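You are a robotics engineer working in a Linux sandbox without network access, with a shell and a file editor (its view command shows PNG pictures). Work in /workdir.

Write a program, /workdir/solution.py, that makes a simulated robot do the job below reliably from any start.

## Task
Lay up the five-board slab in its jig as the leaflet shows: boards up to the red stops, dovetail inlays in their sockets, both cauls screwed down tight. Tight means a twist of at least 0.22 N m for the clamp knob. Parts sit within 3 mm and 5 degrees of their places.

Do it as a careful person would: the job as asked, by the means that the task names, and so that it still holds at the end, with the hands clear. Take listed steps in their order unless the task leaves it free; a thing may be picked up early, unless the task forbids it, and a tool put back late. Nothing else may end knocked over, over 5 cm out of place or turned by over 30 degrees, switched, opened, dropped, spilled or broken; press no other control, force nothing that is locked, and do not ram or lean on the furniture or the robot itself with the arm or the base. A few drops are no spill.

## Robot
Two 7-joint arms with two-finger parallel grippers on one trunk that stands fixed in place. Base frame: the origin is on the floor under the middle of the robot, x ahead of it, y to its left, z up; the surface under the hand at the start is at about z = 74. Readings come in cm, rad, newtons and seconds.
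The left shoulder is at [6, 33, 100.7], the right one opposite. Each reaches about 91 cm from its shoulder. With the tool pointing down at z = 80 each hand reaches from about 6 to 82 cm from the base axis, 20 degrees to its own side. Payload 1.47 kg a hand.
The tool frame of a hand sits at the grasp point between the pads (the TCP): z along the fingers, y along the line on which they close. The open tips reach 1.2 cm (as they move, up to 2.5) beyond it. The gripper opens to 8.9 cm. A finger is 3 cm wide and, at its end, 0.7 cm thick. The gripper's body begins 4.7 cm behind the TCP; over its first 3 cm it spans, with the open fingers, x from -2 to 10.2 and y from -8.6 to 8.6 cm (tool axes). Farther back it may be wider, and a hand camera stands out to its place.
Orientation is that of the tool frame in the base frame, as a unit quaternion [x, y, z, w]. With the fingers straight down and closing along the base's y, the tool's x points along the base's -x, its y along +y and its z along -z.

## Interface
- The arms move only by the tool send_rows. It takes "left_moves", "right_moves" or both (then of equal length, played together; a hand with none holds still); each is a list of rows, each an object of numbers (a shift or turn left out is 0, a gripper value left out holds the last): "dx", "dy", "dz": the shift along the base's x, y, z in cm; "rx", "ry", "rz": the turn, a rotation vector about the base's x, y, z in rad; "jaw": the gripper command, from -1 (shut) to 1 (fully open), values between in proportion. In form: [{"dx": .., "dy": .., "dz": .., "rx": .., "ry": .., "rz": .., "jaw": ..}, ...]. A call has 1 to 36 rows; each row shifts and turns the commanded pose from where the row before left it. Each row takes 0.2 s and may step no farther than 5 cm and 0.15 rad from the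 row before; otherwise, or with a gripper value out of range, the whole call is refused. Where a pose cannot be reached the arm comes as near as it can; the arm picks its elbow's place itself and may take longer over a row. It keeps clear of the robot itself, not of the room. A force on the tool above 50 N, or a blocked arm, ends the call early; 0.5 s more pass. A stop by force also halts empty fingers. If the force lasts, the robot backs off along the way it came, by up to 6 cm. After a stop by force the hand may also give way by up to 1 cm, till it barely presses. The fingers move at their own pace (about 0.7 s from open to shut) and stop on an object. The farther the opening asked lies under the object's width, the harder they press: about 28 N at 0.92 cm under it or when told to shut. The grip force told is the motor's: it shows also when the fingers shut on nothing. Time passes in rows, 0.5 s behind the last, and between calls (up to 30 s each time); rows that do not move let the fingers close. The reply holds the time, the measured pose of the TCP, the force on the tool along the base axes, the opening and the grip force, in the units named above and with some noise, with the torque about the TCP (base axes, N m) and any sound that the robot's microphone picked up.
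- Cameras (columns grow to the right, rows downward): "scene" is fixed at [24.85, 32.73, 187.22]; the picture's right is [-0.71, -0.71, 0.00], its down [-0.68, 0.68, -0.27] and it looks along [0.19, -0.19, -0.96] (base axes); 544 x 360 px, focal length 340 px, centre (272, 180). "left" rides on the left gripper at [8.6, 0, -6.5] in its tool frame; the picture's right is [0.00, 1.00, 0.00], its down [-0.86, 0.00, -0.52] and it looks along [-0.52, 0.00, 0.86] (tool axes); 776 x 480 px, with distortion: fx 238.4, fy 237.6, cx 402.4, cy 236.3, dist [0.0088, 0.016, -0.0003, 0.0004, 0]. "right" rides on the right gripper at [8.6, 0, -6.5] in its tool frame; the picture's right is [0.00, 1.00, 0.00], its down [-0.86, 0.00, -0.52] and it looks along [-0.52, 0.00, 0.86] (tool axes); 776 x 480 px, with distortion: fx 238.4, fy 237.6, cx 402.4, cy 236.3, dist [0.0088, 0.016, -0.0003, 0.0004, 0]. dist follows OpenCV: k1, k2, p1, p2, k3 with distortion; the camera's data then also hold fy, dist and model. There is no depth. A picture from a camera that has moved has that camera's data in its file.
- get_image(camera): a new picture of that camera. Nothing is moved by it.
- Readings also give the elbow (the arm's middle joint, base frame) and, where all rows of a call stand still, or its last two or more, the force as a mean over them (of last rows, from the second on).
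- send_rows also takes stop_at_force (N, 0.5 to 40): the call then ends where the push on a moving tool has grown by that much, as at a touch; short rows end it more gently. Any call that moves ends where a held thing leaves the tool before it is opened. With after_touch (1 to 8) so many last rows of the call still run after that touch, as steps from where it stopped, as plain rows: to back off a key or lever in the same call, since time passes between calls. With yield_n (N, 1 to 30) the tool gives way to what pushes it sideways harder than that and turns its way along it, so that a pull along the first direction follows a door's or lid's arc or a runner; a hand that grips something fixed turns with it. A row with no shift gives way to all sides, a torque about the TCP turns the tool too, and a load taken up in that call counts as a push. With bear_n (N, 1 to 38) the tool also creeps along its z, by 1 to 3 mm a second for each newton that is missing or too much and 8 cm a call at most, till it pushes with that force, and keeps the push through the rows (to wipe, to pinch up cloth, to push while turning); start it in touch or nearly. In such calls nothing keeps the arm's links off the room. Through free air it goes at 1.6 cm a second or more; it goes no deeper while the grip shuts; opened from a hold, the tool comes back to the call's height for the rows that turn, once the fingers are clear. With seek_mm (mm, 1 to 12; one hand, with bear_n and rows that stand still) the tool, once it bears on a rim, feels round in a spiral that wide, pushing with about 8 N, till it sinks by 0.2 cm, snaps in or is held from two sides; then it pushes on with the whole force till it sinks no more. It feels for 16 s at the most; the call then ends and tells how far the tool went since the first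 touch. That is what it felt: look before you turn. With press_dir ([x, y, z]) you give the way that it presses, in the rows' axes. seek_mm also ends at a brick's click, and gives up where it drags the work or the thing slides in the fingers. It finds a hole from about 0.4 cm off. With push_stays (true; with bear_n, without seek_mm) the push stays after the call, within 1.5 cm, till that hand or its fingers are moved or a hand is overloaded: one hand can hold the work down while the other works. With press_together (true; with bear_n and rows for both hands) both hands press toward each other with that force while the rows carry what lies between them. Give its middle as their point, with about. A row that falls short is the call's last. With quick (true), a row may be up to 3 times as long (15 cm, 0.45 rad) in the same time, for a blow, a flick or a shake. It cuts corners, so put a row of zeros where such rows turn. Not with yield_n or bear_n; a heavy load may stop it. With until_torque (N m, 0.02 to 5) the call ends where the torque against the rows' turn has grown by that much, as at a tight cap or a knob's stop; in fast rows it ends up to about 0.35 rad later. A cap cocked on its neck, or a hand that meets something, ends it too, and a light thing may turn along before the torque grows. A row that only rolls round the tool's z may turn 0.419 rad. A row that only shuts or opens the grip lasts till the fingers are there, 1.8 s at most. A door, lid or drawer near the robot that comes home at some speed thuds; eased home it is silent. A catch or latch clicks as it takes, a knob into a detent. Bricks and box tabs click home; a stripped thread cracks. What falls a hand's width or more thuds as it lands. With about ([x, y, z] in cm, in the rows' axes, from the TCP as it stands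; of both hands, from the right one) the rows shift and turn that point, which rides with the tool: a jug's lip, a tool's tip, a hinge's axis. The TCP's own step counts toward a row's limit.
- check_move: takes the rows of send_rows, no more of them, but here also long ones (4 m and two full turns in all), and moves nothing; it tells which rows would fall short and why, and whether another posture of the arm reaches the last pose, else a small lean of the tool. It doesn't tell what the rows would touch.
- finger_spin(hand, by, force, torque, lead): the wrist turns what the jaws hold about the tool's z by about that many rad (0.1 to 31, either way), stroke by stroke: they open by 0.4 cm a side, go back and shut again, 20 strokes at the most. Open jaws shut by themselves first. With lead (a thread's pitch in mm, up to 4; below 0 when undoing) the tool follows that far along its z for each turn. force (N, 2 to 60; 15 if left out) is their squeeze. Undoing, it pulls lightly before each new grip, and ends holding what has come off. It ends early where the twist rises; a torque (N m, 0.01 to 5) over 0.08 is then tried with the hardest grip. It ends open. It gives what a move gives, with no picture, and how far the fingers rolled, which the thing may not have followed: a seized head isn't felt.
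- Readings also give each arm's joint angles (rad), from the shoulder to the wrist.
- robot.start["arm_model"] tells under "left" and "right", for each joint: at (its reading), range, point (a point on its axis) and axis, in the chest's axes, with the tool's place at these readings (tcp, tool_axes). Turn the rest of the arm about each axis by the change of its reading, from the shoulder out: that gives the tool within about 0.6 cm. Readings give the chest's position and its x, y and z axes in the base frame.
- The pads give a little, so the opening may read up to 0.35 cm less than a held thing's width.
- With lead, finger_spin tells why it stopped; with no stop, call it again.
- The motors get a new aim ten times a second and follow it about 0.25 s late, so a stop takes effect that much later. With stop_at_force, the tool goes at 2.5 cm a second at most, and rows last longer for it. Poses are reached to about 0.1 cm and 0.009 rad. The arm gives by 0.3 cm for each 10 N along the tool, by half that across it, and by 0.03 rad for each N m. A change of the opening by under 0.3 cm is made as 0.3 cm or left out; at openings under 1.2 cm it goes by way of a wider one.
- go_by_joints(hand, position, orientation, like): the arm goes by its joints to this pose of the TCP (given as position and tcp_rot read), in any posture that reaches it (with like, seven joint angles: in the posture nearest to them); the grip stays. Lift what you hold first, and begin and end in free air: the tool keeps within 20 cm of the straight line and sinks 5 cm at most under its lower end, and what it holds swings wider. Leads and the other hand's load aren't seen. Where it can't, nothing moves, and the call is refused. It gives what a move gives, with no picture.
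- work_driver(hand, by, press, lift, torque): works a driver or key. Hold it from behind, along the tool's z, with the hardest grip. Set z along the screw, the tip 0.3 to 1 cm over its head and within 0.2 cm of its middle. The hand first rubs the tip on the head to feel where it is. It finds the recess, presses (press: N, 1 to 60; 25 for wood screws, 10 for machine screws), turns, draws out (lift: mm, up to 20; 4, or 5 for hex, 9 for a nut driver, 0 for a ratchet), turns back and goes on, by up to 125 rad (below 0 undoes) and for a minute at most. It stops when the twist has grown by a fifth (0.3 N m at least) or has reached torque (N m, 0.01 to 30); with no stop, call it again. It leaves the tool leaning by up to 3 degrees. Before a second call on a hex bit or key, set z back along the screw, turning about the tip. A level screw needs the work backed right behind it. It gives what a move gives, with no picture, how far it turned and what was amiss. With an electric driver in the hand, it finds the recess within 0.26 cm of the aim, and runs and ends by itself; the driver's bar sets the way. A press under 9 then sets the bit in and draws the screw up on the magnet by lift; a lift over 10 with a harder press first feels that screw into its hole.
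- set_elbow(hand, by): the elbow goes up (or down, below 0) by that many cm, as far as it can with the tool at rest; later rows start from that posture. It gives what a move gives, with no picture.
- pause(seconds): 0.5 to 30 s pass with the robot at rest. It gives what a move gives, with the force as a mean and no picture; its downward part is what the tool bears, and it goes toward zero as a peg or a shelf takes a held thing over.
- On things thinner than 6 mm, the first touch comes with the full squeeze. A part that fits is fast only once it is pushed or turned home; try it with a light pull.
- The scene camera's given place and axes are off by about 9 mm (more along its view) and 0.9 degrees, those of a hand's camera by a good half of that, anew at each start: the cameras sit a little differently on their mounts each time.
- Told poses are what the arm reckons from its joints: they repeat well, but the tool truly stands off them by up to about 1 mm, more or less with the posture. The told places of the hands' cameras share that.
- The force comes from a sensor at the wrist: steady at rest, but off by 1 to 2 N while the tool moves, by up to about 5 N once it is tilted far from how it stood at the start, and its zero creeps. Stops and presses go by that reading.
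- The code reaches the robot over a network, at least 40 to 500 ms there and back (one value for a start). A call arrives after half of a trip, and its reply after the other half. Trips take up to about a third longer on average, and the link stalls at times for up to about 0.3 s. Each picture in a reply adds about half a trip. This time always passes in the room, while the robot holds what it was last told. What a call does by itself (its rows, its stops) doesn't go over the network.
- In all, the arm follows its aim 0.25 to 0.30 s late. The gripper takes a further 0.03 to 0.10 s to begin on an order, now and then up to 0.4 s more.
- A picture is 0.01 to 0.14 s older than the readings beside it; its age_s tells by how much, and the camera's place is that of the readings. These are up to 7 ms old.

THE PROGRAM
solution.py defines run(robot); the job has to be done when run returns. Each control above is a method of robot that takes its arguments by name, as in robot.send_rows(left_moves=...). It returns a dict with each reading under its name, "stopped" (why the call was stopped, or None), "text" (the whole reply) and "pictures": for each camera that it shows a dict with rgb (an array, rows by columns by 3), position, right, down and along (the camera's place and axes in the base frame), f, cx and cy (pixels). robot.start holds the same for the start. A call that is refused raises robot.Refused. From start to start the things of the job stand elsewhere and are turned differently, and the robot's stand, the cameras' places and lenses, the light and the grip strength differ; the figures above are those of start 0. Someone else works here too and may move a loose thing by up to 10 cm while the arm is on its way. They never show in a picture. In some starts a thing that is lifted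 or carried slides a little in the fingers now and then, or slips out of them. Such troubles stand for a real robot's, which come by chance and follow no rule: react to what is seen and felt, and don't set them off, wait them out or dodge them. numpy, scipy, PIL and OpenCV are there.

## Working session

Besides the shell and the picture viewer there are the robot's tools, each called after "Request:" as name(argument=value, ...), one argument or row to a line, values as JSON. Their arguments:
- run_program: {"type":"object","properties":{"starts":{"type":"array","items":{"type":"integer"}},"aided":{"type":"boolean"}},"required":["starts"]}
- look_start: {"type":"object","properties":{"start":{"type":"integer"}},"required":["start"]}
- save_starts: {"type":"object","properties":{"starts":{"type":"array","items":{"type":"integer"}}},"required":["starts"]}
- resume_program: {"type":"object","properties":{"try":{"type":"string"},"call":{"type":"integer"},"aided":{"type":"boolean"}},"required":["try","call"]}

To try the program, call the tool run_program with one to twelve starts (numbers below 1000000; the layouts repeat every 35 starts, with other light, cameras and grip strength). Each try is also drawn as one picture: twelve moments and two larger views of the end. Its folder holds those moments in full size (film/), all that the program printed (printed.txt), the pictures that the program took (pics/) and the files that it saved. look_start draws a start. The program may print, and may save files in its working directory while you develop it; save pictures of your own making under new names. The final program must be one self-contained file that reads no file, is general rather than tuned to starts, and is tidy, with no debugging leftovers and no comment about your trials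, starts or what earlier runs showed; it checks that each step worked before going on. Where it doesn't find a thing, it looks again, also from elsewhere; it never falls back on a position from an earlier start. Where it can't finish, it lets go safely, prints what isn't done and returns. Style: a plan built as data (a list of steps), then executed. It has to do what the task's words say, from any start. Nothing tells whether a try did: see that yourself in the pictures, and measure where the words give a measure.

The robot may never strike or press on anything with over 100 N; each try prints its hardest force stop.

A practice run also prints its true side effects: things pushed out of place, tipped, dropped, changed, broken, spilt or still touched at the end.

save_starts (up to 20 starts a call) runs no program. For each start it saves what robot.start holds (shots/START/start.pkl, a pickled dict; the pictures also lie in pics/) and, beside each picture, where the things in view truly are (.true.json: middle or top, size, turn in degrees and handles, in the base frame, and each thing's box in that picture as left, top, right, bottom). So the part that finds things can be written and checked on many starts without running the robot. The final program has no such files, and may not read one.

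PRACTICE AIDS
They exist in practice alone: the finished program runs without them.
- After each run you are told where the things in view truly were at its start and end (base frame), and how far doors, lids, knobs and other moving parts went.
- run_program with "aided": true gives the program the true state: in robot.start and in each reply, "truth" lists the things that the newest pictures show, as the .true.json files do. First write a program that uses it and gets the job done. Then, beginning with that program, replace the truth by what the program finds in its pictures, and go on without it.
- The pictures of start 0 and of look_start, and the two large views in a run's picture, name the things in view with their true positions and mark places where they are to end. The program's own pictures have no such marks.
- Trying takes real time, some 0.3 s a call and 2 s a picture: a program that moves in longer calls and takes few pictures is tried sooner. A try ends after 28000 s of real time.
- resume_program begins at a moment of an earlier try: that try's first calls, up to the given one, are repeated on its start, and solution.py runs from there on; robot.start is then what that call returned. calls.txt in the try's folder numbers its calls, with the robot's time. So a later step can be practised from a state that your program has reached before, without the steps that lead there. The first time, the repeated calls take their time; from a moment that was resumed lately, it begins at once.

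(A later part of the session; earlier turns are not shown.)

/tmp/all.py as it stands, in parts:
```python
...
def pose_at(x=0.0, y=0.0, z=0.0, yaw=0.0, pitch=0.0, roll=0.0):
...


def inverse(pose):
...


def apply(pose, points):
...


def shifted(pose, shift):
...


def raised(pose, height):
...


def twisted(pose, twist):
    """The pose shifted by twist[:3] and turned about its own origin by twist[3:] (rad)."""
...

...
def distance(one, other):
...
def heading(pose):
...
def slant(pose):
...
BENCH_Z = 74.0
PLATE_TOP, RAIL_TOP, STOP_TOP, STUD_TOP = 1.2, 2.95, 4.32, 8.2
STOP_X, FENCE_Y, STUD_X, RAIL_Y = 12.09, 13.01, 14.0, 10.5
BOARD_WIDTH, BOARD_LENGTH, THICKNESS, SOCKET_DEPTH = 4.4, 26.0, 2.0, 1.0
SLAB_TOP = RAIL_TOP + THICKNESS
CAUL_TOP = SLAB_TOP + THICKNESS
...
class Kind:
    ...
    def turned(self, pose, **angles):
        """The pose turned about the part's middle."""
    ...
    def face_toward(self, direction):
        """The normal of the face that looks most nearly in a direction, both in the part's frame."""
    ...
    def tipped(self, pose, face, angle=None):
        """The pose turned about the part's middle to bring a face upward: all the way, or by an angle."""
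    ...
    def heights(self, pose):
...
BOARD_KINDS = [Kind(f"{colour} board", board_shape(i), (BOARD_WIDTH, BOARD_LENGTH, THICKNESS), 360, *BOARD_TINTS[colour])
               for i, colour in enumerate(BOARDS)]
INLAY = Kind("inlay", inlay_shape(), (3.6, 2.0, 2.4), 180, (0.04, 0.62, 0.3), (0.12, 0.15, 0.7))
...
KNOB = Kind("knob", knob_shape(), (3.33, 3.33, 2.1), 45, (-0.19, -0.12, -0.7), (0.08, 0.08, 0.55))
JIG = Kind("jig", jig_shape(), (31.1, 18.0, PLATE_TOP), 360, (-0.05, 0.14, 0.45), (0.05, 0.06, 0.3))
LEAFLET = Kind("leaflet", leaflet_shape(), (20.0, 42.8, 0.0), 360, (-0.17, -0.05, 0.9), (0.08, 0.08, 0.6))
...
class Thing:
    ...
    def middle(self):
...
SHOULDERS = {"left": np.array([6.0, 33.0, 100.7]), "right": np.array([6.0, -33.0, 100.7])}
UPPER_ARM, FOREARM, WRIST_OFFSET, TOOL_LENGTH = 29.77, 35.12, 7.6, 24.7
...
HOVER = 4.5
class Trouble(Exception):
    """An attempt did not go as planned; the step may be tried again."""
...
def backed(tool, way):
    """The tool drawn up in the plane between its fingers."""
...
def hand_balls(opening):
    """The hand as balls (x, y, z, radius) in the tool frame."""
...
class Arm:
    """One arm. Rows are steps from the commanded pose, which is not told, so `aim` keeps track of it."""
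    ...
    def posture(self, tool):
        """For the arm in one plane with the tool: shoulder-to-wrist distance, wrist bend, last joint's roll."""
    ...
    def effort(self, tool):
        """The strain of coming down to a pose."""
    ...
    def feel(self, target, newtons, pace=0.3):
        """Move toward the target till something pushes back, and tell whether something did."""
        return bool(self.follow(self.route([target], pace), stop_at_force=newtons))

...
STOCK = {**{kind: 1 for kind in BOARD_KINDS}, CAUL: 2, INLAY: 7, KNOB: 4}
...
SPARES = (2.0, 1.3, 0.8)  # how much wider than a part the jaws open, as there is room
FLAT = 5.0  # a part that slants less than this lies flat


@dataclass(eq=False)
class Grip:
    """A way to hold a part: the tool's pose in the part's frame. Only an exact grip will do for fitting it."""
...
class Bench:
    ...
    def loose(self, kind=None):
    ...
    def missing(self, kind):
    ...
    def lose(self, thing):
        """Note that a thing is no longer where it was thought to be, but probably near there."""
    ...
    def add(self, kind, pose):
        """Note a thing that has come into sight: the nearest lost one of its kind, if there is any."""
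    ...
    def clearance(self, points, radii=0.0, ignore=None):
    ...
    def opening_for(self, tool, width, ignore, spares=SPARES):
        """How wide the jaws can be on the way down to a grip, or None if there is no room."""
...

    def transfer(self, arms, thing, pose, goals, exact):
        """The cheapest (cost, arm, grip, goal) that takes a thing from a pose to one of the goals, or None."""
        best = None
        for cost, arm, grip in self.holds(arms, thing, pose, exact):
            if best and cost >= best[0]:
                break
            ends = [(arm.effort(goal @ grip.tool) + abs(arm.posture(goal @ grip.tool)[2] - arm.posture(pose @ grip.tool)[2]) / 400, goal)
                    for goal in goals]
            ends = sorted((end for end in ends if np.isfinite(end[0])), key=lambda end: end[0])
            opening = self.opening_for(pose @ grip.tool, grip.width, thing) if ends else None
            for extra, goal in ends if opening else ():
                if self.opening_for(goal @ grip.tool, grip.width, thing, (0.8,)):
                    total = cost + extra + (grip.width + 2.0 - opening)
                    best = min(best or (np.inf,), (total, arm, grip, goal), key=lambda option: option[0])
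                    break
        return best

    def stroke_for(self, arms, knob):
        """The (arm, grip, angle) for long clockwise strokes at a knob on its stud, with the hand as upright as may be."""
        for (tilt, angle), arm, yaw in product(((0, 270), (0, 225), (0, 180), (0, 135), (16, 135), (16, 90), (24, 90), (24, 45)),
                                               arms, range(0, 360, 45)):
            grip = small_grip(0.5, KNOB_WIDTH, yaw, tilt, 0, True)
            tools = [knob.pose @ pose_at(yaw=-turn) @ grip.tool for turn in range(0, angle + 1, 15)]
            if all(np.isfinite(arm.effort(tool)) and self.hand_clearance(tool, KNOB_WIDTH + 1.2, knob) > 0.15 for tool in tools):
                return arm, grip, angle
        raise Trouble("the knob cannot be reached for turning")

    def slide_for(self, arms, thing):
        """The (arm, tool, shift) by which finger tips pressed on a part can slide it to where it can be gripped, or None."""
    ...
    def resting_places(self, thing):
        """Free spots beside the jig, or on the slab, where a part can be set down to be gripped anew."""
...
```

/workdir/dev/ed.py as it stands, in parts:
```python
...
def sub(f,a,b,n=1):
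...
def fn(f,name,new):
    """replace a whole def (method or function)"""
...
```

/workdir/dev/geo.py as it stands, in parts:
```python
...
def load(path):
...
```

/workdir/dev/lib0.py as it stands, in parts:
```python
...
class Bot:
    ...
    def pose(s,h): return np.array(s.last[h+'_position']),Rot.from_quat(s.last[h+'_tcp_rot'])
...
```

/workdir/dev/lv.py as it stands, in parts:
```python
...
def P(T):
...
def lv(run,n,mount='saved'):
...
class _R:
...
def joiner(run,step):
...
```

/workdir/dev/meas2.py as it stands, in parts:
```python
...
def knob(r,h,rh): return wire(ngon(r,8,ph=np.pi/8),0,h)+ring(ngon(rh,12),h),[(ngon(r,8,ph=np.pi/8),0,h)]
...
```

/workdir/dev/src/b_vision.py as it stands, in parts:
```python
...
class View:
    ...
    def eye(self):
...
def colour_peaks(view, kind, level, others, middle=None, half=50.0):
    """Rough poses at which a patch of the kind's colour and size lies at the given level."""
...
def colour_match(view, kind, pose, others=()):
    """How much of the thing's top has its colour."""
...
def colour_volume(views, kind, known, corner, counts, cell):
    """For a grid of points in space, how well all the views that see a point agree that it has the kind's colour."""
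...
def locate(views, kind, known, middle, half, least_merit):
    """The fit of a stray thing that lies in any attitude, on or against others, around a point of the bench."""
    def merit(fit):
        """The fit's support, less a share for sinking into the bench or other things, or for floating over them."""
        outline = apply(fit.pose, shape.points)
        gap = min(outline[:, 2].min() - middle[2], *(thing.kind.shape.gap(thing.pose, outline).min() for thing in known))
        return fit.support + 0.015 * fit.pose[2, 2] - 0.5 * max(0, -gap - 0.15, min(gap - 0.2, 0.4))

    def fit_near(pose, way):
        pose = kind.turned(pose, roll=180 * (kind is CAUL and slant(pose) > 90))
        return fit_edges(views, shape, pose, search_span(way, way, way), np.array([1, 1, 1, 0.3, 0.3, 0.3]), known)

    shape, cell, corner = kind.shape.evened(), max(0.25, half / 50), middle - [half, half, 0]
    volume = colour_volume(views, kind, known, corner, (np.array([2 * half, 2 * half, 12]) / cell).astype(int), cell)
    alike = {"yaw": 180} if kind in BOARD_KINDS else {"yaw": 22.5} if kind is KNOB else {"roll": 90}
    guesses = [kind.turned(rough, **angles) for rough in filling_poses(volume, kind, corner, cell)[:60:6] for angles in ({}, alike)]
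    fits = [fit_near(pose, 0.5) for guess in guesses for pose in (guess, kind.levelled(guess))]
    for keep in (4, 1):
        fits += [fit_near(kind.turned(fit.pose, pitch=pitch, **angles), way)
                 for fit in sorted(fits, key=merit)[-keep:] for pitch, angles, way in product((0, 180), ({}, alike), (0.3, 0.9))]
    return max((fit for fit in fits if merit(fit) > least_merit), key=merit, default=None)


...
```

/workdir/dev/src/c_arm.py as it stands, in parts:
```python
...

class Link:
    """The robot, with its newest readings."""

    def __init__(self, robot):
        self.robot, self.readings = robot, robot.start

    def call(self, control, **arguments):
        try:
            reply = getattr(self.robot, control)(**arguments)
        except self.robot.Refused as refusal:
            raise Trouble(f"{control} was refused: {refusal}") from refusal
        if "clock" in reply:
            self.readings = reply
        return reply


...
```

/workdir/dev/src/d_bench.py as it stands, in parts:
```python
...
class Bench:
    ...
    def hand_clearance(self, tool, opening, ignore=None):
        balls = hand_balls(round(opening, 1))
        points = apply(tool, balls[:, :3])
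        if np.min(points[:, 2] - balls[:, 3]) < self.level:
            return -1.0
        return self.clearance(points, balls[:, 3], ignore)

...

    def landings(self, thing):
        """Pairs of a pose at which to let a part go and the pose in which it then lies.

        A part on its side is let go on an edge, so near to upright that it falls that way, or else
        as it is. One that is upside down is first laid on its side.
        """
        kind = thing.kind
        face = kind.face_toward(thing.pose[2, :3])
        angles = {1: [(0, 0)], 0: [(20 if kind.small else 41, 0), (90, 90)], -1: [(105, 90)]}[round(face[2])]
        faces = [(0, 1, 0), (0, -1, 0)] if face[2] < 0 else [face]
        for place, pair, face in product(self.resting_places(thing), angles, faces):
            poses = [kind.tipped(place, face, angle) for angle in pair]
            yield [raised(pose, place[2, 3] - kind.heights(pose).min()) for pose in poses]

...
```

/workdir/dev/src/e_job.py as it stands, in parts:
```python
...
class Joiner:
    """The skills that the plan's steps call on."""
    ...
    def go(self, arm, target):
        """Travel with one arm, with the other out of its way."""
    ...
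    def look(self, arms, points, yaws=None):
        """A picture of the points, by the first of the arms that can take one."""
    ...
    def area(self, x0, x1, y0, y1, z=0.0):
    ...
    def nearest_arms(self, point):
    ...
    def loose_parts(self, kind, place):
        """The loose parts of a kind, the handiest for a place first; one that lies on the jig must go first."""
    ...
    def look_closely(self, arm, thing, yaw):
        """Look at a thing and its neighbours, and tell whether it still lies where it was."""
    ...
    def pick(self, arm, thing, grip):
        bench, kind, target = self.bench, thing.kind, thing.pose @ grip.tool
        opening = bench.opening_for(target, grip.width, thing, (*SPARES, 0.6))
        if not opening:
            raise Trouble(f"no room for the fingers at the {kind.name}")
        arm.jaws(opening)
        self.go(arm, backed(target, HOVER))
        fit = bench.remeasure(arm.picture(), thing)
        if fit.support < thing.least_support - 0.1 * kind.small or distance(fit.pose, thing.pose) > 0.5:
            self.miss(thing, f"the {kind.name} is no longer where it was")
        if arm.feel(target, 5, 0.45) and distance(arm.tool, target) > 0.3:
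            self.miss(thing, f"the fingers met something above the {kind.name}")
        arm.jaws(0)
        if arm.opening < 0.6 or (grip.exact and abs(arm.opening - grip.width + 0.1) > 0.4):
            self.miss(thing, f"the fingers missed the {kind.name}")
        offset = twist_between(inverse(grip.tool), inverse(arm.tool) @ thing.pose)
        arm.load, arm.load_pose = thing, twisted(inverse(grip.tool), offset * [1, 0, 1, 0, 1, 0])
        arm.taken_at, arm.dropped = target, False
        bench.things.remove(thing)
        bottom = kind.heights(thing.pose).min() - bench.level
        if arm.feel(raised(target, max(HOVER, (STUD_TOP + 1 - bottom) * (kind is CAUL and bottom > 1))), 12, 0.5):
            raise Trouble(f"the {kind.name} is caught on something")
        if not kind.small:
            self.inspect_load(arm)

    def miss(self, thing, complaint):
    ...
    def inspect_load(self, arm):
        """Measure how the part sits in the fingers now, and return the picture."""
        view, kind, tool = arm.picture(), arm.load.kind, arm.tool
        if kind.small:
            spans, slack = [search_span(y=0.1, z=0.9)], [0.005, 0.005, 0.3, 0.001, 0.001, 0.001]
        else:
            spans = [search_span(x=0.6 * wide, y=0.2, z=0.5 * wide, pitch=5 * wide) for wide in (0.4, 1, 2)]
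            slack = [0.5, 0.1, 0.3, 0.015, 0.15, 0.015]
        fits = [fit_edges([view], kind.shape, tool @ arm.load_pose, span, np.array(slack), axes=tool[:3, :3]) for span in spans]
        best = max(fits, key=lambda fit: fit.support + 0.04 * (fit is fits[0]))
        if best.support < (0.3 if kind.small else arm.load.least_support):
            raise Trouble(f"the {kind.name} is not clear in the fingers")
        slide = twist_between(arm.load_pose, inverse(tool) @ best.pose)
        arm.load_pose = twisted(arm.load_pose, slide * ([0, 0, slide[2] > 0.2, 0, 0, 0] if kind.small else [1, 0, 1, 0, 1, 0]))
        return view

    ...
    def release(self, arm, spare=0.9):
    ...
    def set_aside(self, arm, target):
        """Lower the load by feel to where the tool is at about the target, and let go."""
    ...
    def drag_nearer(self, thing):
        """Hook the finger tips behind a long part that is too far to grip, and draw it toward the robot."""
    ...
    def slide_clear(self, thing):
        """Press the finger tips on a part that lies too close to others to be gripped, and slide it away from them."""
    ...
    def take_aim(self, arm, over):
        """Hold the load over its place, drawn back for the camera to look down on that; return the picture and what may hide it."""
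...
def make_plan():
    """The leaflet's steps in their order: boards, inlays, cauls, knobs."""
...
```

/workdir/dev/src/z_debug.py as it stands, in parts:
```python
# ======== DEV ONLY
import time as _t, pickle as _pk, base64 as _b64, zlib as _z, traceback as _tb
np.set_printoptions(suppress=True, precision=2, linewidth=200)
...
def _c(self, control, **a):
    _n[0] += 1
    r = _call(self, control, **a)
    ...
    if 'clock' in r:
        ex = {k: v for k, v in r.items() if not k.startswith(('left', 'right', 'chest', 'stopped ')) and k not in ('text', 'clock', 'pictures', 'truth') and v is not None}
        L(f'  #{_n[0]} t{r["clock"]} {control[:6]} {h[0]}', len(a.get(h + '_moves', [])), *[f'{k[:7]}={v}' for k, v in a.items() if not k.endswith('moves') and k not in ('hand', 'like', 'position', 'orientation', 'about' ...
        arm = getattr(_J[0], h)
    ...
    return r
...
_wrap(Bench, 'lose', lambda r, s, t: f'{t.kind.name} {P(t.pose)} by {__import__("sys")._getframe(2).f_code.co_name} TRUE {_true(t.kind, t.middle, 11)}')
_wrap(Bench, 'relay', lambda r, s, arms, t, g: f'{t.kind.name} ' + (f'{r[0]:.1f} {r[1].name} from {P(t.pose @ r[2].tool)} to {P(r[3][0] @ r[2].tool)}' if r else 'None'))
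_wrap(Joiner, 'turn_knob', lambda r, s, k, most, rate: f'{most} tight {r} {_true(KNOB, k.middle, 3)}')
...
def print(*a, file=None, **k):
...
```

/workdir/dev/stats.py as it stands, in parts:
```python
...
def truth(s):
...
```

View /workdir/runs/019_start26/film.png

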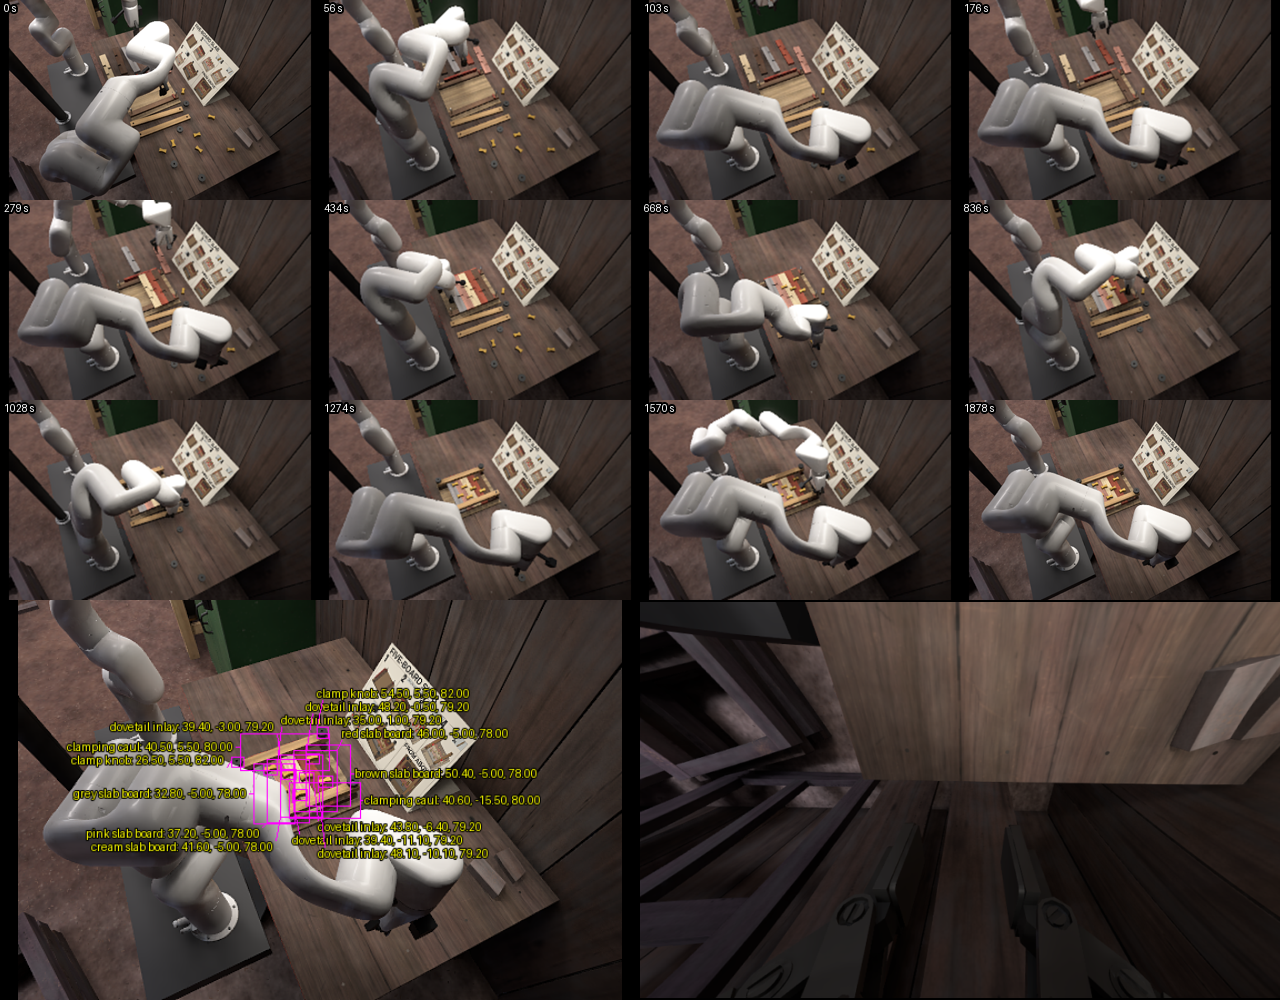

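```bash
cd /workdir; cp -r dev/src /tmp/src_v3; cat > /tmp/e.py <<'E'
exec(open('/workdir/dev/ed.py').read())
sub('b','''        outline = apply(fit.pose, shape.points)
        gap =''','''        outline = apply(fit.pose, [*shape.points, (0, 0, kind.size[2] / 2)])
        gap =''')
sub('b',"- 0.5 * max(0, -gap - 0.15, min(gap - 0.2, 0.4))","- 0.5 * max(0, -gap - 0.15, min(gap - 0.2, 0.4)) - (not is_apart(kind, fit.pose, known))")
sub('b',"outline = apply(fit.pose, [*shape.points, (0, 0, kind.size[2] / 2)])","outline = apply(fit.pose, shape.points)")
fn('b','detect','''
def is_apart(kind, pose, things):
    """Whether a part at a pose has its middle outside all of the things, and so is none of them."""
    return all(thing.kind.shape.gap(thing.pose, [Thing(kind, pose).middle])[0] > 0.6 for thing in things)


def detect(view, kind, level, known, middle, half):
    """The things of a kind, other than the known ones, that lie flat at a level around a point."""
    peaks = [peak for peak in colour_peaks(view, kind, level, known, middle, half) if is_apart(kind, peak, known)]
    found = []
    for fit in sorted((measure(view, kind, peak, known) for peak in peaks), key=lambda fit: -fit.support):
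        if (fit.support > 0.55 and fit.seen > 0.7 and colour_match(view, kind, fit.pose, known) > 0.1
                and is_apart(kind, fit.pose, [*known, *(Thing(kind, other.pose) for other in found)])):
            found.append(fit)
    return found
''')
sub('b',"(not is_apart(kind, fit.pose, known))","(not is_apart(kind, fit.pose, kin))")
sub('b',"    volume = colour_volume(views, kind, known, corner","    kin = [thing for thing in known if thing.kind is kind]\n    volume = colour_volume(views, kind, known, corner")
sub('e',"if best.support < (0.3 if kind.small else arm.load.least_support):","if best.support < arm.load.least_support - 0.2 * kind.small:")
sub('e','''            raise Trouble(f"the {kind.name} is caught on something")''','''            arm.feel(target, 4)
            self.miss(self.release(arm), f"the {kind.name} is caught on something")''')
fn('d','landings','''
    def attitudes(self, thing):
        """Pairs of a pose at which to let a part go and the pose in which it then lies, in the frame of its resting place.

        A part on its side is let go on an edge, so near to upright that it falls that way, or else
        as it is. One that is upside down is first laid on its side.
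        """
        kind = thing.kind
        face = kind.face_toward(thing.pose[2, :3])
        angles = {1: [(0, 0)], 0: [(20 if kind.small else 41, 0), (90, 90)], -1: [(105, 90), (180, 180)]}[round(face[2])]
        for pair, face in product(angles, [(0, 1, 0), (0, -1, 0)] if face[2] < 0 else [face]):
            poses = [kind.tipped(np.eye(4), face, angle) for angle in pair]
            yield [raised(pose, -kind.heights(pose).min()) for pose in poses]
''')
fn('d','relay','''
    def landings(self, arms, thing, attitude, toward):
        """The (arm, grip, place) for setting a part down in an attitude, one for each place, the handiest first."""
        def can_let_go(grip):
            tool = attitude @ grip.tool
            return (tool[2, 2] < -0.55 and abs(tool[2, 1]) < (0.4 if thing.kind.small else 0.8)
                    and hand_bottom(tool, grip.width + 1.3) > 0.05)

        holds = (hold for hold in self.holds(arms, thing, thing.pose, False)
                 if can_let_go(hold[2]) and self.opening_for(thing.pose @ hold[2].tool, hold[2].width, thing))
        options, used = [], set()
        for (cost, arm, grip), place in product(islice(holds, 24), self.resting_places(thing)):
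            tool = place @ attitude @ grip.tool
            turn = abs(arm.posture(tool)[2] - arm.posture(thing.pose @ grip.tool)[2])
            way = distance(thing.pose, tool) + distance(tool, toward)
            options.append((cost + arm.effort(tool) + turn / 200 + way / 30 + 8 * (1 + tool[2, 2]), arm, grip, place))
        for cost, arm, grip, place in sorted(options, key=lambda option: option[0]):
            if np.isfinite(cost) and id(place) not in used and self.opening_for(place @ attitude @ grip.tool, grip.width, thing, (1.3,)):
                used.add(id(place))
                yield arm, grip, place

    def relay(self, arms, thing, goals):
        """The (arm, grip, pose of letting go, pose of rest) after which a part can go to a goal, or is at least better off."""
        for let_go, rest in self.attitudes(thing):
            better = None
            for arm, grip, place in self.landings(arms, thing, let_go, goals[0]):
                plan = arm, grip, place @ let_go, place @ rest
                if self.transfer(arms, thing, place @ rest, goals, True):
                    return plan
                if slant(rest) < slant(thing.pose) - FLAT or distance(place, HANDY_SPOT) < distance(thing.pose, HANDY_SPOT) - 4:
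                    better = better or plan
            if better:
                return better
        return None
''')
sub('d','''        balls = hand_balls(round(opening, 1))
        points = apply(tool, balls[:, :3])
        if np.min(points[:, 2] - balls[:, 3]) < self.level:
            return -1.0
        return self.clearance(points, balls[:, 3], ignore)''','''        if hand_bottom(tool, opening) < self.level:
            return -1.0
        balls = hand_balls(round(opening, 1))
        return self.clearance(apply(tool, balls[:, :3]), balls[:, 3], ignore)''')
sub('c','''class Link:''','''def hand_bottom(tool, opening):
    balls = hand_balls(round(opening, 1))
    return np.min(apply(tool, balls[:, :3])[:, 2] - balls[:, 3])


class Link:''')
E
python3 /tmp/e.py; grep -n 'relay' runs/015_*/log.txt runs/019_start{3,32,24,8,26}/log.txt | cut -c1-170 | head -70
```

```text
runs/015_start13/log.txt:251: > relay pink board 5.9 left from (79.99 30.30 77.05|85.5 0.0 -9.0) to (72.11 47.95 77.05|89.9 0.0 -9.0)
runs/015_start13/log.txt:450: > relay inlay 1.1 right from (63.95 -22.01 77.00|81.8 0.0 -0.0) to (62.35 -10.03 77.00|89.9 -0.0 0.0)
runs/015_start13/log.txt:562: > relay inlay 5.5 right from (85.61 -18.92 77.14|15.4 -30.0 -0.0) to (65.29 3.87 82.09|44.9 -30.0 0.0)
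runs/015_start13/log.txt:623: > relay inlay 1.8 right from (70.93 -32.27 76.98|4.3 -0.0 0.0) to (61.48 4.47 81.95|44.9 0.0 -0.0)
runs/015_start13/log.txt:728: > relay inlay 6.1 right from (86.68 -26.86 77.08|5.0 -30.0 0.0) to (65.32 3.90 82.03|44.9 -30.0 -0.0)
runs/015_start13/log.txt:793: > relay inlay 2.8 right from (77.87 -33.62 76.96|37.3 -10.0 0.0) to (67.16 -10.24 76.96|44.9 -10.0 -0.0)
runs/015_start13/log.txt:1378: > relay knob 8.3 right from (81.37 0.89 77.02|56.5 -45.0 -0.0) to (67.36 -6.19 77.02|89.9 -45.0 0.0)
runs/015_start15/log.txt:592: > relay inlay 1.1 right from (55.57 -17.66 77.07|98.5 0.0 0.0) to (52.43 -19.92 77.09|89.8 -0.0 -0.0)
runs/015_start15/log.txt:658: > relay inlay 2.4 right from (78.57 -33.53 76.98|-4.9 -10.0 -0.0) to (67.15 -19.98 76.98|-0.2 -10.0 0.0)
runs/015_start15/log.txt:845: > relay caul None
runs/015_start15/log.txt:875: > relay caul None
runs/015_start15/log.txt:902: > relay caul None
runs/015_start15/log.txt:929: > relay caul 14.6 right from (74.16 -3.95 77.23|-90.6 30.0 -2.9) to (55.26 -21.06 77.61|23.3 19.2 -127.1)
runs/015_start15/log.txt:968: > relay caul 17.0 right from (74.04 -3.61 77.52|-89.2 20.0 0.0) to (54.99 -23.74 77.91|-14.8 13.9 132.8)
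runs/015_start15/log.txt:1007: > relay caul None
runs/015_start15/log.txt:1033: > relay caul 14.6 right from (74.20 -3.87 77.25|-90.6 29.9 -2.8) to (55.26 -21.06 77.61|23.3 19.2 -127.1)
runs/015_start15/log.txt:1072: > relay caul None
runs/015_start15/log.txt:1098: > relay caul None
runs/015_start15/log.txt:1124: > relay caul None
runs/015_start18/log.txt:255: > relay pink board 4.9 left from (79.28 27.03 76.93|-91.1 -0.0 5.0) to (72.26 43.01 76.94|-90.1 0.0 5.0)
runs/015_start18/log.txt:460: > relay inlay 12.6 right from (90.09 -17.63 77.11|3.9 -45.0 -0.0) to (64.83 -0.19 82.06|-15.1 -45.0 0.0)
runs/015_start18/log.txt:562: > relay inlay 1.3 right from (58.35 -26.23 77.10|-86.4 -0.0 0.0) to (61.52 -0.48 82.05|-45.1 0.0 -0.0)
runs/015_start18/log.txt:745: > relay inlay 3.2 right from (79.78 -38.14 77.06|-6.2 -10.0 -0.0) to (72.11 -31.99 77.06|-0.1 -10.0 0.0)
runs/015_start2/log.txt:226: > relay pink board None
runs/015_start2/log.txt:375: > relay inlay 1.5 right from (72.99 -30.32 77.04|-92.9 0.0 0.0) to (61.56 -10.45 81.99|-89.8 -0.0 -0.0)
runs/015_start2/log.txt:924: > relay knob 5.7 right from (80.15 -14.03 77.14|60.4 -30.0 0.0) to (62.50 -20.75 77.14|90.2 -30.0 -0.0)
runs/015_start4/log.txt:603: > relay inlay 4.0 left from (57.59 -8.89 78.07|15.7 0.0 0.0) to (46.16 -15.50 83.02|0.2 -0.0 -0.0)
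runs/015_start6/log.txt:724: > relay inlay 2.9 right from (78.47 -32.57 77.10|-39.6 -10.0 0.0) to (51.89 -5.44 82.05|0.0 -10.0 -0.0)
runs/019_start3/log.txt:566: > relay inlay 4.1 left from (80.23 5.88 77.16|-7.3 -20.0 -0.0) to (65.45 15.04 82.11|0.1 -20.0 0.0)
runs/019_start3/log.txt:658: > relay inlay 7.3 right from (87.35 -36.97 77.14|26.2 -38.0 -0.0) to (71.93 -31.65 77.14|45.1 -38.0 0.0)
runs/019_start3/log.txt:1314: > relay knob 5.4 right from (85.38 -26.63 77.17|-5.4 -30.0 0.0) to (72.02 -19.38 77.17|-44.9 -30.0 -0.0)
runs/019_start32/log.txt:287: > relay red board 7.9 left from (68.84 5.60 77.35|91.0 10.0 9.0) to (43.60 33.41 77.36|90.5 10.0 9.0)
runs/019_start32/log.txt:1200: > relay inlay 4.1 right from (35.91 -30.29 77.12|-53.6 -0.0 0.0) to (43.65 -11.19 82.10|-44.5 0.0 -0.0)
runs/019_start24/log.txt:892: > relay inlay 5.0 left from (78.72 -1.30 77.21|-31.7 -30.0 -0.0) to (65.13 5.00 82.16|0.0 -30.0 0.0)
runs/019_start24/log.txt:948: > relay inlay 7.1 right from (85.57 -35.29 77.19|-47.5 -38.0 0.0) to (65.25 -14.78 82.14|-45.0 -38.0 -0.0)
runs/019_start24/log.txt:1478: > relay caul 6.5 right from (68.65 -14.20 84.07|1.6 -2.6 -27.6) to (59.19 -31.01 77.68|0.0 -10.0 -0.0)
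runs/019_start24/log.txt:1688: > relay caul None
runs/019_start24/log.txt:1689: > relay caul 7.5 right from (60.96 -23.83 79.13|-0.4 -0.7 12.3) to (60.48 -31.01 77.71|0.0 0.0 -0.0)
runs/019_start24/log.txt:1969: > relay caul 6.7 right from (66.75 -14.68 84.14|3.8 -1.2 0.3) to (62.48 -26.39 77.88|0.0 0.0 -131.0)
runs/019_start8/log.txt:624: > relay inlay 4.4 right from (21.90 -24.96 77.51|-14.2 20.0 0.0) to (28.04 -21.08 77.50|-0.1 20.0 0.0)
```

```bash
cd /workdir; cat > /tmp/e.py <<'E'
exec(open('/workdir/dev/ed.py').read())
sub('d',"FLAT = 5.0  # a part that slants less than this lies flat\n","""FLAT = 5.0  # a part that slants less than this lies flat
HANDY_SPOT = pose_at(45, 0, BENCH_Z)  # where the hands have the most freedom
STROKES = ((0, 270), (0, 225), (0, 180), (0, 135), (16, 135), (-16, 135), (16, 90), (-16, 90),
           (24, 90), (-24, 90), (30, 90), (24, 45), (-24, 45), (30, 45))  # tilt and angle for turning a knob
""")
sub('d','''        for (tilt, angle), arm, yaw in product(((0, 270), (0, 225), (0, 180), (0, 135), (16, 135), (16, 90), (24, 90), (24, 45)),
                                               arms, range(0, 360, 45)):''','''        for (tilt, angle), arm, yaw in product(STROKES, arms, range(0, 360, 45)):''')
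fn('e','fetch','''
    def regrip(self, thing, goals):
        """Set a part down where, and how, it is better placed for going to a goal; tell whether there is such a way."""
        plan = self.bench.relay(self.arms, thing, goals)
        if plan:
            arm, grip, let_go, rest = plan
            if self.look_closely(arm, thing, heading(thing.pose @ grip.tool)):
                self.pick(arm, thing, grip)
                self.set_aside(arm, let_go @ inverse(arm.load_pose)).pose = rest
                if slant(let_go) > slant(rest) + FLAT:
                    self.bench.lose(thing)
        return bool(plan)

    def fetch(self, kind, place):
        """Take a loose part of the kind in a grip that can bring it to the place; return the arm and the goal."""
        goals = [place @ pose_at(yaw=turn) for turn in np.arange(0, 360, kind.period)]
        for _ in range(12):
            things = self.loose_parts(kind, place)
            plans = [(thing, self.bench.transfer(self.arms, thing, thing.pose, goals)) for thing in things]
            plans = [(plan[0] + thing.failures, thing, *plan[1:]) for thing, plan in plans if plan]
            if plans:
                _, thing, arm, grip, goal = min(plans, key=lambda plan: plan[0])
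                if self.look_closely(arm, thing, heading(thing.pose @ grip.tool)):
                    self.pick(arm, thing, grip)
                    return arm, goal
            elif not (any(self.regrip(thing, goals) for thing in things)
                      or any(self.drag_nearer(thing) or self.slide_clear(thing) for thing in things)):
                self.miss(things[0], f"no way to grip the {kind.name}")
        raise Trouble(f"the {kind.name} could not be brought into a good grip")
''')
sub('d','def transfer(self, arms, thing, pose, goals, exact):','def transfer(self, arms, thing, pose, goals):')
sub('d','for cost, arm, grip in self.holds(arms, thing, pose, exact):','for cost, arm, grip in self.holds(arms, thing, pose, True):')
sub('d','place @ rest, goals, True)','place @ rest, goals)')
sub('z',"(f'{r[0]:.1f} {r[1].name} from {P(t.pose @ r[2].tool)} to {P(r[3][0] @ r[2].tool)}'","(f'{r[0].name} slant {slant(t.pose):.0f} {slant(r[2]):.0f} {slant(r[3]):.0f} from {P(t.pose @ r[1].tool)} to {P(r[2] @ r[1].tool)}'")
sub('z',"import time as _t,","import warnings; warnings.simplefilter('ignore', UserWarning)\nimport time as _t,")
E
python3 /tmp/e.py; python3 dev/names.py; cat > /tmp/r.py <<'E'
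exec(open('/workdir/dev/lv.py').read())
rng=np.random.default_rng(int(sys.argv[1]))
def rest_pose(K,x,y,z,face):
    p=K.tipped(pose_at(x,y,z,rng.uniform(0,360)),np.array(face,float)) if face!=(0,0,-1) else K.turned(pose_at(x,y,z,rng.uniform(0,360)),roll=180)
    return raised(p,z-K.heights(p).min())
for run,step,K in [(f'019_start{s}',st,K) for s in (27,26,3,32,8) for st,K in ((15,INLAY),(21,KNOB)) if (s,st)!=(27,21)]:
  for trial in range(4):
    j=joiner(run,step);b=j.bench;t=b.loose(K)[0]
    face=[(0,1,0),(1,0,0),(0,0,-1),(0,1,0)][trial]
    while 1:
        x,y=rng.uniform(-14,22),rng.uniform(-45,12);z=SLAB_TOP if -9<x<11 and abs(y)<12 else 0
        p=b.jig@rest_pose(K,x,y,z,face)
        if b.clearance(apply(raised(p,0.1),K.shape.points),ignore=t)>0.05 and b.clearance(Thing(K,p).middle[None],ignore=t)>0: break
    t.pose=p
    place=b.jig@(pose_at(STOP_X-4*BOARD_WIDTH,6,SLAB_TOP-1) if K is INLAY else pose_at(-STUD_X,RAIL_Y,STUD_TOP))
    goals=[place@pose_at(yaw=a) for a in np.arange(0,360,K.period)];out=f'{run[9:]} {K.name} {face} {t.middle.round(0)}:';t0=time.time()
    for i in range(6):
        if b.transfer(j.arms,t,t.pose,goals): out+=' OK';break
        r=b.relay(j.arms,t,goals)
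        if r:
            out+=f' [{r[0].name[0]} tool {180-slant(t.pose@r[1].tool):.0f}>{180-slant(r[2]@r[1].tool):.0f} w{r[1].width:.1f} to {slant(r[3]):.0f} {r[3][:2,3].round(0)}]';t.pose=r[3];continue
        s=b.slide_for(j.arms,t)
        if s: out+=' slide';t.pose=shifted(t.pose,s[2]);continue
        out+=' STUCK';break
    else: out+=' LOOP'
    print(out,'%.0fs'%(time.time()-t0),flush=True)
E
OMP_NUM_THREADS=1 timeout 560 python3 /tmp/r.py 0
```

```text
undefined set()
unused []
attrs? set()
1856 lines, longest 149
27 inlay (0, 1, 0) [80. 17. 75.]: [l tool 20>20 w2.4 to 90 [66. 26.]] [l tool 30>40 w3.6 to 0 [62. 25.]] OK 3s
27 inlay (1, 0, 0) [ 77. -28.  76.]: [r tool 10>10 w2.4 to 90 [ 73. -22.]] [r tool 20>50 w2.0 to 0 [66.  5.]] OK 3s
27 inlay (0, 0, -1) [53. 19. 80.]: [l tool 52>23 w3.6 to 90 [53. 24.]] [l tool 30>40 w3.6 to 0 [53. 25.]] OK 3s
27 inlay (0, 1, 0) [57. -6. 75.]: [r tool 52>18 w3.6 to 0 [53.  5.]] OK 1s
26 inlay (0, 1, 0) [44.  1. 80.]: [l tool 45>28 w4.0 to 0 [42.  5.]] OK 1s
26 inlay (1, 0, 0) [ 59. -37.  76.]: [r tool 30>40 w2.0 to 0 [ 46. -16.]] OK 1s
26 inlay (0, 0, -1) [35. -0. 80.]: [r tool 52>23 w3.6 to 90 [36.  6.]] [r tool 38>32 w3.6 to 0 [37.  5.]] OK 3s
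26 inlay (0, 1, 0) [ 39. -41.  75.]: [r tool 30>40 w3.6 to 0 [ 37. -16.]] OK 1s
26 knob (0, 1, 0) [ 55. -37.  76.]: [r tool 20>50 w3.3 to 0 [ 53. -35.]] OK 1s
26 knob (1, 0, 0) [ 41. -39.  76.]: [r tool 20>51 w3.6 to 0 [ 38. -35.]] OK 1s
26 knob (0, 0, -1) [ 61. -24.  75.]: [l tool 38>39 w3.6 to 90 [33. 17.]] [l tool 30>40 w3.3 to 0 [32. 16.]] OK 2s
26 knob (0, 1, 0) [ 60. -43.  76.]: [r tool 0>0 w3.3 to 90 [ 54. -35.]] [l tool 45>28 w3.6 to 0 [ 42. -30.]] OK 3s
3 inlay (0, 1, 0) [80. 15. 75.]: [l tool 20>20 w2.4 to 90 [66. 16.]] [l tool 30>40 w3.6 to 0 [62. 15.]] OK 4s
3 inlay (1, 0, 0) [78. 16. 76.]: [l tool 10>10 w2.0 to 90 [67. 15.]] [r tool 45>25 w2.0 to 0 [53. 15.]] OK 3s
3 inlay (0, 0, -1) [52. 15. 80.]: [l tool 38>37 w3.6 to 90 [52. 27.]] [l tool 30>40 w3.6 to 0 [53. 15.]] OK 3s
3 inlay (0, 1, 0) [ 79. -27.  75.]: [r tool 10>10 w2.4 to 90 [65. -5.]] [r tool 20>50 w3.6 to 0 [57. 26.]] OK 3s
3 knob (0, 1, 0) [ 81. -19.  76.]: [r tool 38>34 w3.6 to 0 [ 73. -15.]] OK 1s
3 knob (1, 0, 0) [61. 12. 81.]: [l tool 30>41 w3.6 to 0 [52. 26.]] OK 1s
3 knob (0, 0, -1) [ 76. -16.  75.]: [r tool 30>46 w3.6 to 90 [ 63. -16.]] [r tool 30>40 w3.3 to 0 [ 58. -15.]] OK 2s
3 knob (0, 1, 0) [ 47. -19.  76.]: [r tool 30>40 w3.3 to 0 [ 48. -20.]] OK 1s
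32 inlay (0, 1, 0) [ 71. -38.  75.]: [r tool 38>32 w3.6 to 0 [ 56. -10.]] OK 1s
32 inlay (1, 0, 0) [54. 11. 81.]: [l tool 30>40 w2.0 to 0 [52. 10.]] OK 1s
32 inlay (0, 0, -1) [ 68. -16.  75.]: [r tool 20>56 w4.0 to 90 [52. -9.]] [r tool 38>32 w3.6 to 0 [ 52. -10.]] OK 2s
32 inlay (0, 1, 0) [ 73. -27.  75.]: [r tool 0>0 w3.6 to 90 [ 55. -10.]] [r tool 30>40 w3.6 to 0 [43. 10.]] OK 2s
32 knob (0, 1, 0) [68.  2. 76.]: [l tool 0>0 w3.3 to 90 [ 48. -21.]] [r tool 30>40 w3.3 to 0 [ 48. -20.]] OK 3s
32 knob (1, 0, 0) [71.  8. 76.]: [l tool 38>34 w3.6 to 0 [52. 30.]] OK 1s
32 knob (0, 0, -1) [ 68. -31.  75.]: [r tool 20>55 w3.3 to 90 [ 63. -29.]] [r tool 30>40 w3.3 to 0 [ 63. -30.]] OK 3s
32 knob (0, 1, 0) [51.  7. 81.]: slide [r tool 30>40 w3.3 to 0 [47. 30.]] OK 11s
8 inlay (0, 1, 0) [ 47. -19.  75.]: [r tool 30>40 w3.6 to 0 [ 48. -15.]] OK 1s
8 inlay (1, 0, 0) [ 47. -30.  76.]: [l tool 30>40 w2.0 to 0 [33.  4.]] OK 1s
8 inlay (0, 0, -1) [62.  3. 75.]: [l tool 30>46 w4.0 to 90 [33. 24.]] [l tool 45>25 w3.6 to 0 [37. 25.]] OK 2s
8 inlay (0, 1, 0) [33.  8. 80.]: [r tool 38>32 w3.6 to 0 [33.  4.]] OK 1s
8 knob (0, 1, 0) [29. -2. 76.]: [l tool 0>0 w2.1 to 90 [39. -5.]] [l tool 20>50 w3.3 to 0 [ 38. -15.]] OK 4s
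8 knob (1, 0, 0) [33. -8. 76.]: [l tool 30>40 w3.3 to 0 [ 33. -10.]] OK 1s
8 knob (0, 0, -1) [ 53. -25.  75.]: [r tool 30>45 w3.3 to 90 [ 48. -11.]] [l tool 30>40 w3.3 to 0 [43. -5.]] OK 3s
8 knob (0, 1, 0) [58. -3. 76.]: [l tool 30>40 w3.3 to 0 [ 53. -10.]] OK 1s
```

```bash
cd /workdir; python3 - <<'E'
exec(open('/workdir/dev/lv.py').read())
t=truth(8); print(type(t), t[:2] if isinstance(t,list) else list(t.items())[:2])
J=pickle.load(open('dev/jigs.pkl','rb')); print(type(J), J[8])
J=pickle.load(open('dev/lf.pkl','rb')); print(type(J), len(J))
for r in ['019_start8','019_start26','019_start3','019_start27','019_start32','019_start24','015_start0','015_start13']:
    j=joiner(r,4); print(r,P(j.bench.jig),P(inverse(j.bench.jig)@j.bench.things[1].pose),[ (t.kind.name[:3],round(heading(t.pose))) for t in j.bench.things if t.kind in BOARD_KINDS[:2]])
E
```

```text
<class 'list'> [{'name': 'grey slab board', 'centre': [40.9, 49.1, 75.0], 'size': [26.0, 4.4, 2.0], 'yaw': -86.0, 'tilt': 0, 'foot_top_z': [74.0, 76.0], 'box': [647, 133, 884, 184]}, {'name': 'dovetail inlay', 'centre': [43.2, -39.3, 75.2], 'size': [2.0, 3.6, 2.4], 'yaw': -165.0, 'tilt': 0, 'foot_top_z': [74.0, 76.4], 'box': [223, 170, 254, 189]}]
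<class 'dict'> {'left': (array([[ 1.  , -0.01,  0.  , 40.66],
       [ 0.01,  1.  ,  0.  , 15.04],
       [ 0.  ,  0.  ,  1.  , 74.  ],
       [ 0.  ,  0.  ,  0.  ,  1.  ]]), array([[ -0.  ,   0.85,   0.52,  33.11],
       [  1.  ,   0.  ,  -0.  ,  32.35],
       [ -0.  ,   0.52,  -0.85, 113.72],
       [  0.  ,   0.  ,   0.  ,   1.  ]])), 'right': (array([[ 1.  , -0.  ,  0.  , 40.65],
       [ 0.  ,  1.  ,  0.  , 14.74],
       [ 0.  ,  0.  ,  1.  , 74.  ],
       [ 0.  ,  0.  ,  0.  ,  1.  ]]), array([[ -0.  ,   0.85,   0.52,  29.41],
       [  1.  ,   0.01,  -0.01,  -8.71],
       [ -0.01,   0.52,  -0.85, 118.55],
       [  0.  ,   0.  ,   0.  ,   1.  ]]))}
<class 'dict'> 35
019_start8 (40.58 14.89 74.05|-0.1 0.0 0.0) (27.54 -0.52 0.00|0.3 0.0 -0.0) [('bro', 2), ('red', -177)]
019_start26 (40.47 -5.02 74.03|0.1 0.0 0.0) (26.83 -2.14 -0.00|0.3 0.0 -0.0) [('bro', -4), ('red', -180)]
019_start3 (60.54 5.02 74.08|0.1 0.0 0.0) (25.57 -4.72 -0.00|-3.4 0.0 0.0) [('bro', -1), ('red', 171)]
019_start27 (60.49 15.03 74.06|0.1 0.0 0.0) (24.04 6.45 -0.00|1.8 0.0 -0.0) [('bro', 0), ('red', -179)]
019_start32 (50.54 0.08 74.08|0.5 0.0 0.0) (26.23 1.02 -0.01|1.3 0.0 0.0) [('bro', 5), ('red', 1)]
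019_start24 (60.47 -5.01 74.07|0.0 0.0 0.0) (26.53 9.06 -0.00|-0.9 0.0 -0.0) [('bro', 3), ('red', -179)]
015_start0 (45.41 10.04 74.03|-0.1 0.0 0.0) (24.21 11.89 0.00|-3.5 0.0 -0.0) [('bro', -2), ('red', -179)]
015_start13 (60.40 14.97 74.00|-0.1 0.0 0.0) (27.08 9.44 0.00|3.1 -0.0 0.0) [('bro', 0), ('red', -179)]
```

```bash
cd /workdir; cat > dev/dry.py <<'E'
# plan-level dry run on all layouts: no vision, kinematic moves only.  dry.py seed move_prob [layouts]
exec(open('/workdir/dev/lv.py').read())
JG=pickle.load(open('dev/jigs.pkl','rb'));rng=np.random.default_rng(int(sys.argv[1]));MOVE=float(sys.argv[2])
notes=[]
class Fake(Arm):
    def __init__(s,link,name):
        s._t=None;s._o=8.88;Arm.__init__(s,link,name);s._t=s.aim
    @property
    def tool(s): return Arm.tool.fget(s) if s._t is None else s._t.copy()
    opening=property(lambda s:s._o); contortion=0
    def reading(s,w):
        if w=='joint angles': return [0]*6+[s.side*np.radians(s.posture(s.tool)[2])]
        return Arm.reading(s,w)
    def follow(s,poses,**o):
        for p in poses:
            e=apply(p,[(0,0,0),(0,0,-TOOL_LENGTH)])[:,:2]
            if np.linalg.norm(e-s.shoulder[:2]*[1,-1],axis=1).min()<20 or e[:,0].min()<12: notes.append('crowd');break
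            if s.posture(p)[0]<12: notes.append('near%.0f'%s.posture(p)[0]);break
        if o.get('stop_at_force')==6 and len(poses)>25: notes.append('narrow')
        s._t=s.aim=poses[-1]
    def send(s,*a,**k): pass
    def jaws(s,o): s._o=min(o,8.88)
    def picture(s): return None
    def feel(s,t,n,pace=0.3): s.follow([t]); return n in (3,4,6)
class Dry(Joiner):
    def look_closely(s,arm,thing,yaw):
        s.look([arm], apply(thing.pose, thing.kind.shape.corners), [yaw + turn for turn in (0, 30, -30, 60, -60, 90, -90, 180)])
        if not getattr(thing,'moved',0) and rng.random()<MOVE:
            thing.moved=1
            for _ in range(50):
                a=rng.uniform(0,6.3);p=twisted(thing.pose,np.r_[rng.uniform(3,9)*np.array([np.cos(a),np.sin(a)]),0,0,0,rng.uniform(-.1,.1)])
                pts=apply(p,thing.kind.shape.points)
                if s.bench.clearance(pts[pts[:,2]>s.bench.level+.5]*[1,1,0]+[0,0,s.bench.level+.6],ignore=thing)>0.5 and apply(inverse(s.bench.jig),pts)[:,0].min()>-21:
                    thing.pose=p;s.last=f'{thing.kind.name} {P(p)}';return False
        thing.moved=1
        return True
    def pick(s,arm,thing,grip):
        t=thing.pose@grip.tool;arm.jaws(s.bench.opening_for(t,grip.width,thing,(*SPARES,.6)));s.go(arm,backed(t,HOVER));arm._o=grip.width
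        arm.load,arm.load_pose=thing,inverse(grip.tool);s.bench.things.remove(thing);arm.follow([raised(t,HOVER)])
    def inspect_load(s,arm): pass
    def find_lost(s):
        s.bench.things+=s.bench.lost;s.bench.lost=[]
    def measure_boards(s,boards):
        p=s.area(-10,12,-13,14,SLAB_TOP);s.look(s.nearest_arms(p.mean(axis=0)),p);return np.zeros((len(boards),2))
    def set_aside(s,arm,t): notes.append('r'+arm.load.kind.name[0]);return Joiner.set_aside(s,arm,t)
    def drag_nearer(s,t): r=Joiner.drag_nearer(s,t);notes.extend(['drag']*r);return r
    def slide_clear(s,t): r=Joiner.slide_clear(s,t);notes.extend(['slide']*r);return r
    def put(s,arm,goal):
        arm.follow([goal@inverse(arm.load_pose)]);t=s.release(arm);t.pose=goal;t.placed=True;return t
    def set_inlay(s,joint,y):
        arm,goal=s.fetch(INLAY,s.bench.jig@pose_at(STOP_X-(joint+1)*BOARD_WIDTH,y,SLAB_TOP-1));s.take_aim(arm,raised(goal,3.6));s.put(arm,goal)
    def aim_at_studs(s,arm,goal): s.take_aim(arm,raised(goal,s.bench.level+STUD_TOP+1.8-goal[2,3]));return goal
    def work_in(s,arm,rim,*a): arm.follow([rim@inverse(arm.load_pose)])
    def leave_at(s,arm,goal): s.put(arm,goal)
    def turn_knob(s,knob,most,rate):
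        arm,grip,stroke=s.bench.stroke_for(s.nearest_arms(knob.pose[:3,3]),knob);s.go(arm,raised(knob.pose@grip.tool,HOVER));arm.jaws(4.5)
        if most>100 and (stroke<180 or slant(grip.tool)<179): notes.append(f'k{180-slant(grip.tool):.0f}/{stroke}')
        knob.pose[2,3]=s.bench.level+CAUL_TOP;return True
for n in map(int,sys.argv[3:]) if sys.argv[3:] else range(35):
    j=Dry(_R(n));j.arms=[Fake(j.link,k) for k in SHOULDERS];j.left,j.right=j.arms;b=j.bench;j.last=''
    g=JG[n]['left'][0];b.jig=pose_at(round(g[0,3]/5-.1)*5+.5+rng.normal(0,.1),round(g[1,3]/5)*5+rng.normal(0,.1),74.03,rng.normal(0,.2))
    b.things=[Thing(JIG,b.jig),Thing(LEAFLET,b.jig@pose_at(rng.uniform(24,28),rng.uniform(-5,12),0,rng.uniform(-3,3)))]
    for t in truth(n):
        K=next(k for k in STOCK if k.name.split()[0] in t['name']);b.things.append(Thing(K,pose_at(*t['centre'][:2],74.03,t['yaw']+90)))
    while any(b.things[1].kind.shape.gap(b.things[1].pose,apply(raised(t.pose,.1),t.kind.shape.points)).min()<1 for t in b.things[2:]): b.things[1].pose=b.jig@pose_at(rng.uniform(24,29),rng.uniform(-12,14),0,rng.uniform(-3,3))
    while b.missing(KNOB):
        p=b.jig@pose_at(rng.uniform(-18,26),rng.uniform(-52,-16),0,rng.uniform(0,45))
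        if b.clearance(Thing(KNOB,p).middle[None])>4.5: b.things.append(Thing(KNOB,p))
    notes.clear();t0=time.time();res='ok'
    for step in make_plan()[4:]:
        try: getattr(j,step.skill)(*step.arguments)
        except Trouble as e: res=f'FAIL {step.what}: {e}; last moved {j.last}; jig {b.jig[:2,3]}';pickle.dump(dict(jig=('A',b.jig.tolist()),parked=[],arms=[{},{}],things=[('T',dict(kind=('K',t.kind.name),pose=('A',t.pose.tolist()),placed=('V',t.placed))) for t in b.things]),open(f'/tmp/fail_{sys.argv[1]}_{n}.pkl','wb'));break
    print(n,res,' '.join(notes),'%.0fs'%(time.time()-t0),flush=True)
E
(OMP_NUM_THREADS=1 timeout 570 python3 dev/dry.py 0 0 $(seq 0 17) > /tmp/d0.txt 2>&1 &  OMP_NUM_THREADS=1 timeout 570 python3 dev/dry.py 0 0 $(seq 18 34) > /tmp/d1.txt 2>&1; wait); cat /tmp/d0.txt /tmp/d1.txt
```

```text
0 ok  5s
1 ok ri slide 9s
2 ok drag ri rk k16/135 k16/135 7s
3 ok ri ri k16/135 k24/90 6s
4 ok ri 7s
5 ok ri ri slide 9s
6 ok ri 6s
7 ok  4s
8 ok ri ri k16/135 6s
9 ok rp ri ri ri ri k24/45 10s
10 ok  5s
11 ok ri ri slide 7s
12 ok drag ri ri rk k24/45 8s
Traceback (most recent call last):
  File "/workdir/dev/dry.py", line 61, in <module>
    g=JG[n]['left'][0];b.jig=pose_at(round(g[0,3]/5-.1)*5+.5+rng.normal(0,.1),round(g[1,3]/5)*5+rng.normal(0,.1),74.03,rng.normal(0,.2))
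      ~~~~~^^^^^^^^
KeyError: 'left'
18 ok rp ri ri ri rk k24/45 10s
19 ok ri ri ri slide 8s
Traceback (most recent call last):
  File "/workdir/dev/dry.py", line 61, in <module>
    g=JG[n]['left'][0];b.jig=pose_at(round(g[0,3]/5-.1)*5+.5+rng.normal(0,.1),round(g[1,3]/5)*5+rng.normal(0,.1),74.03,rng.normal(0,.2))
      ~~~~~^^^^^^^^
KeyError: 'left'
```

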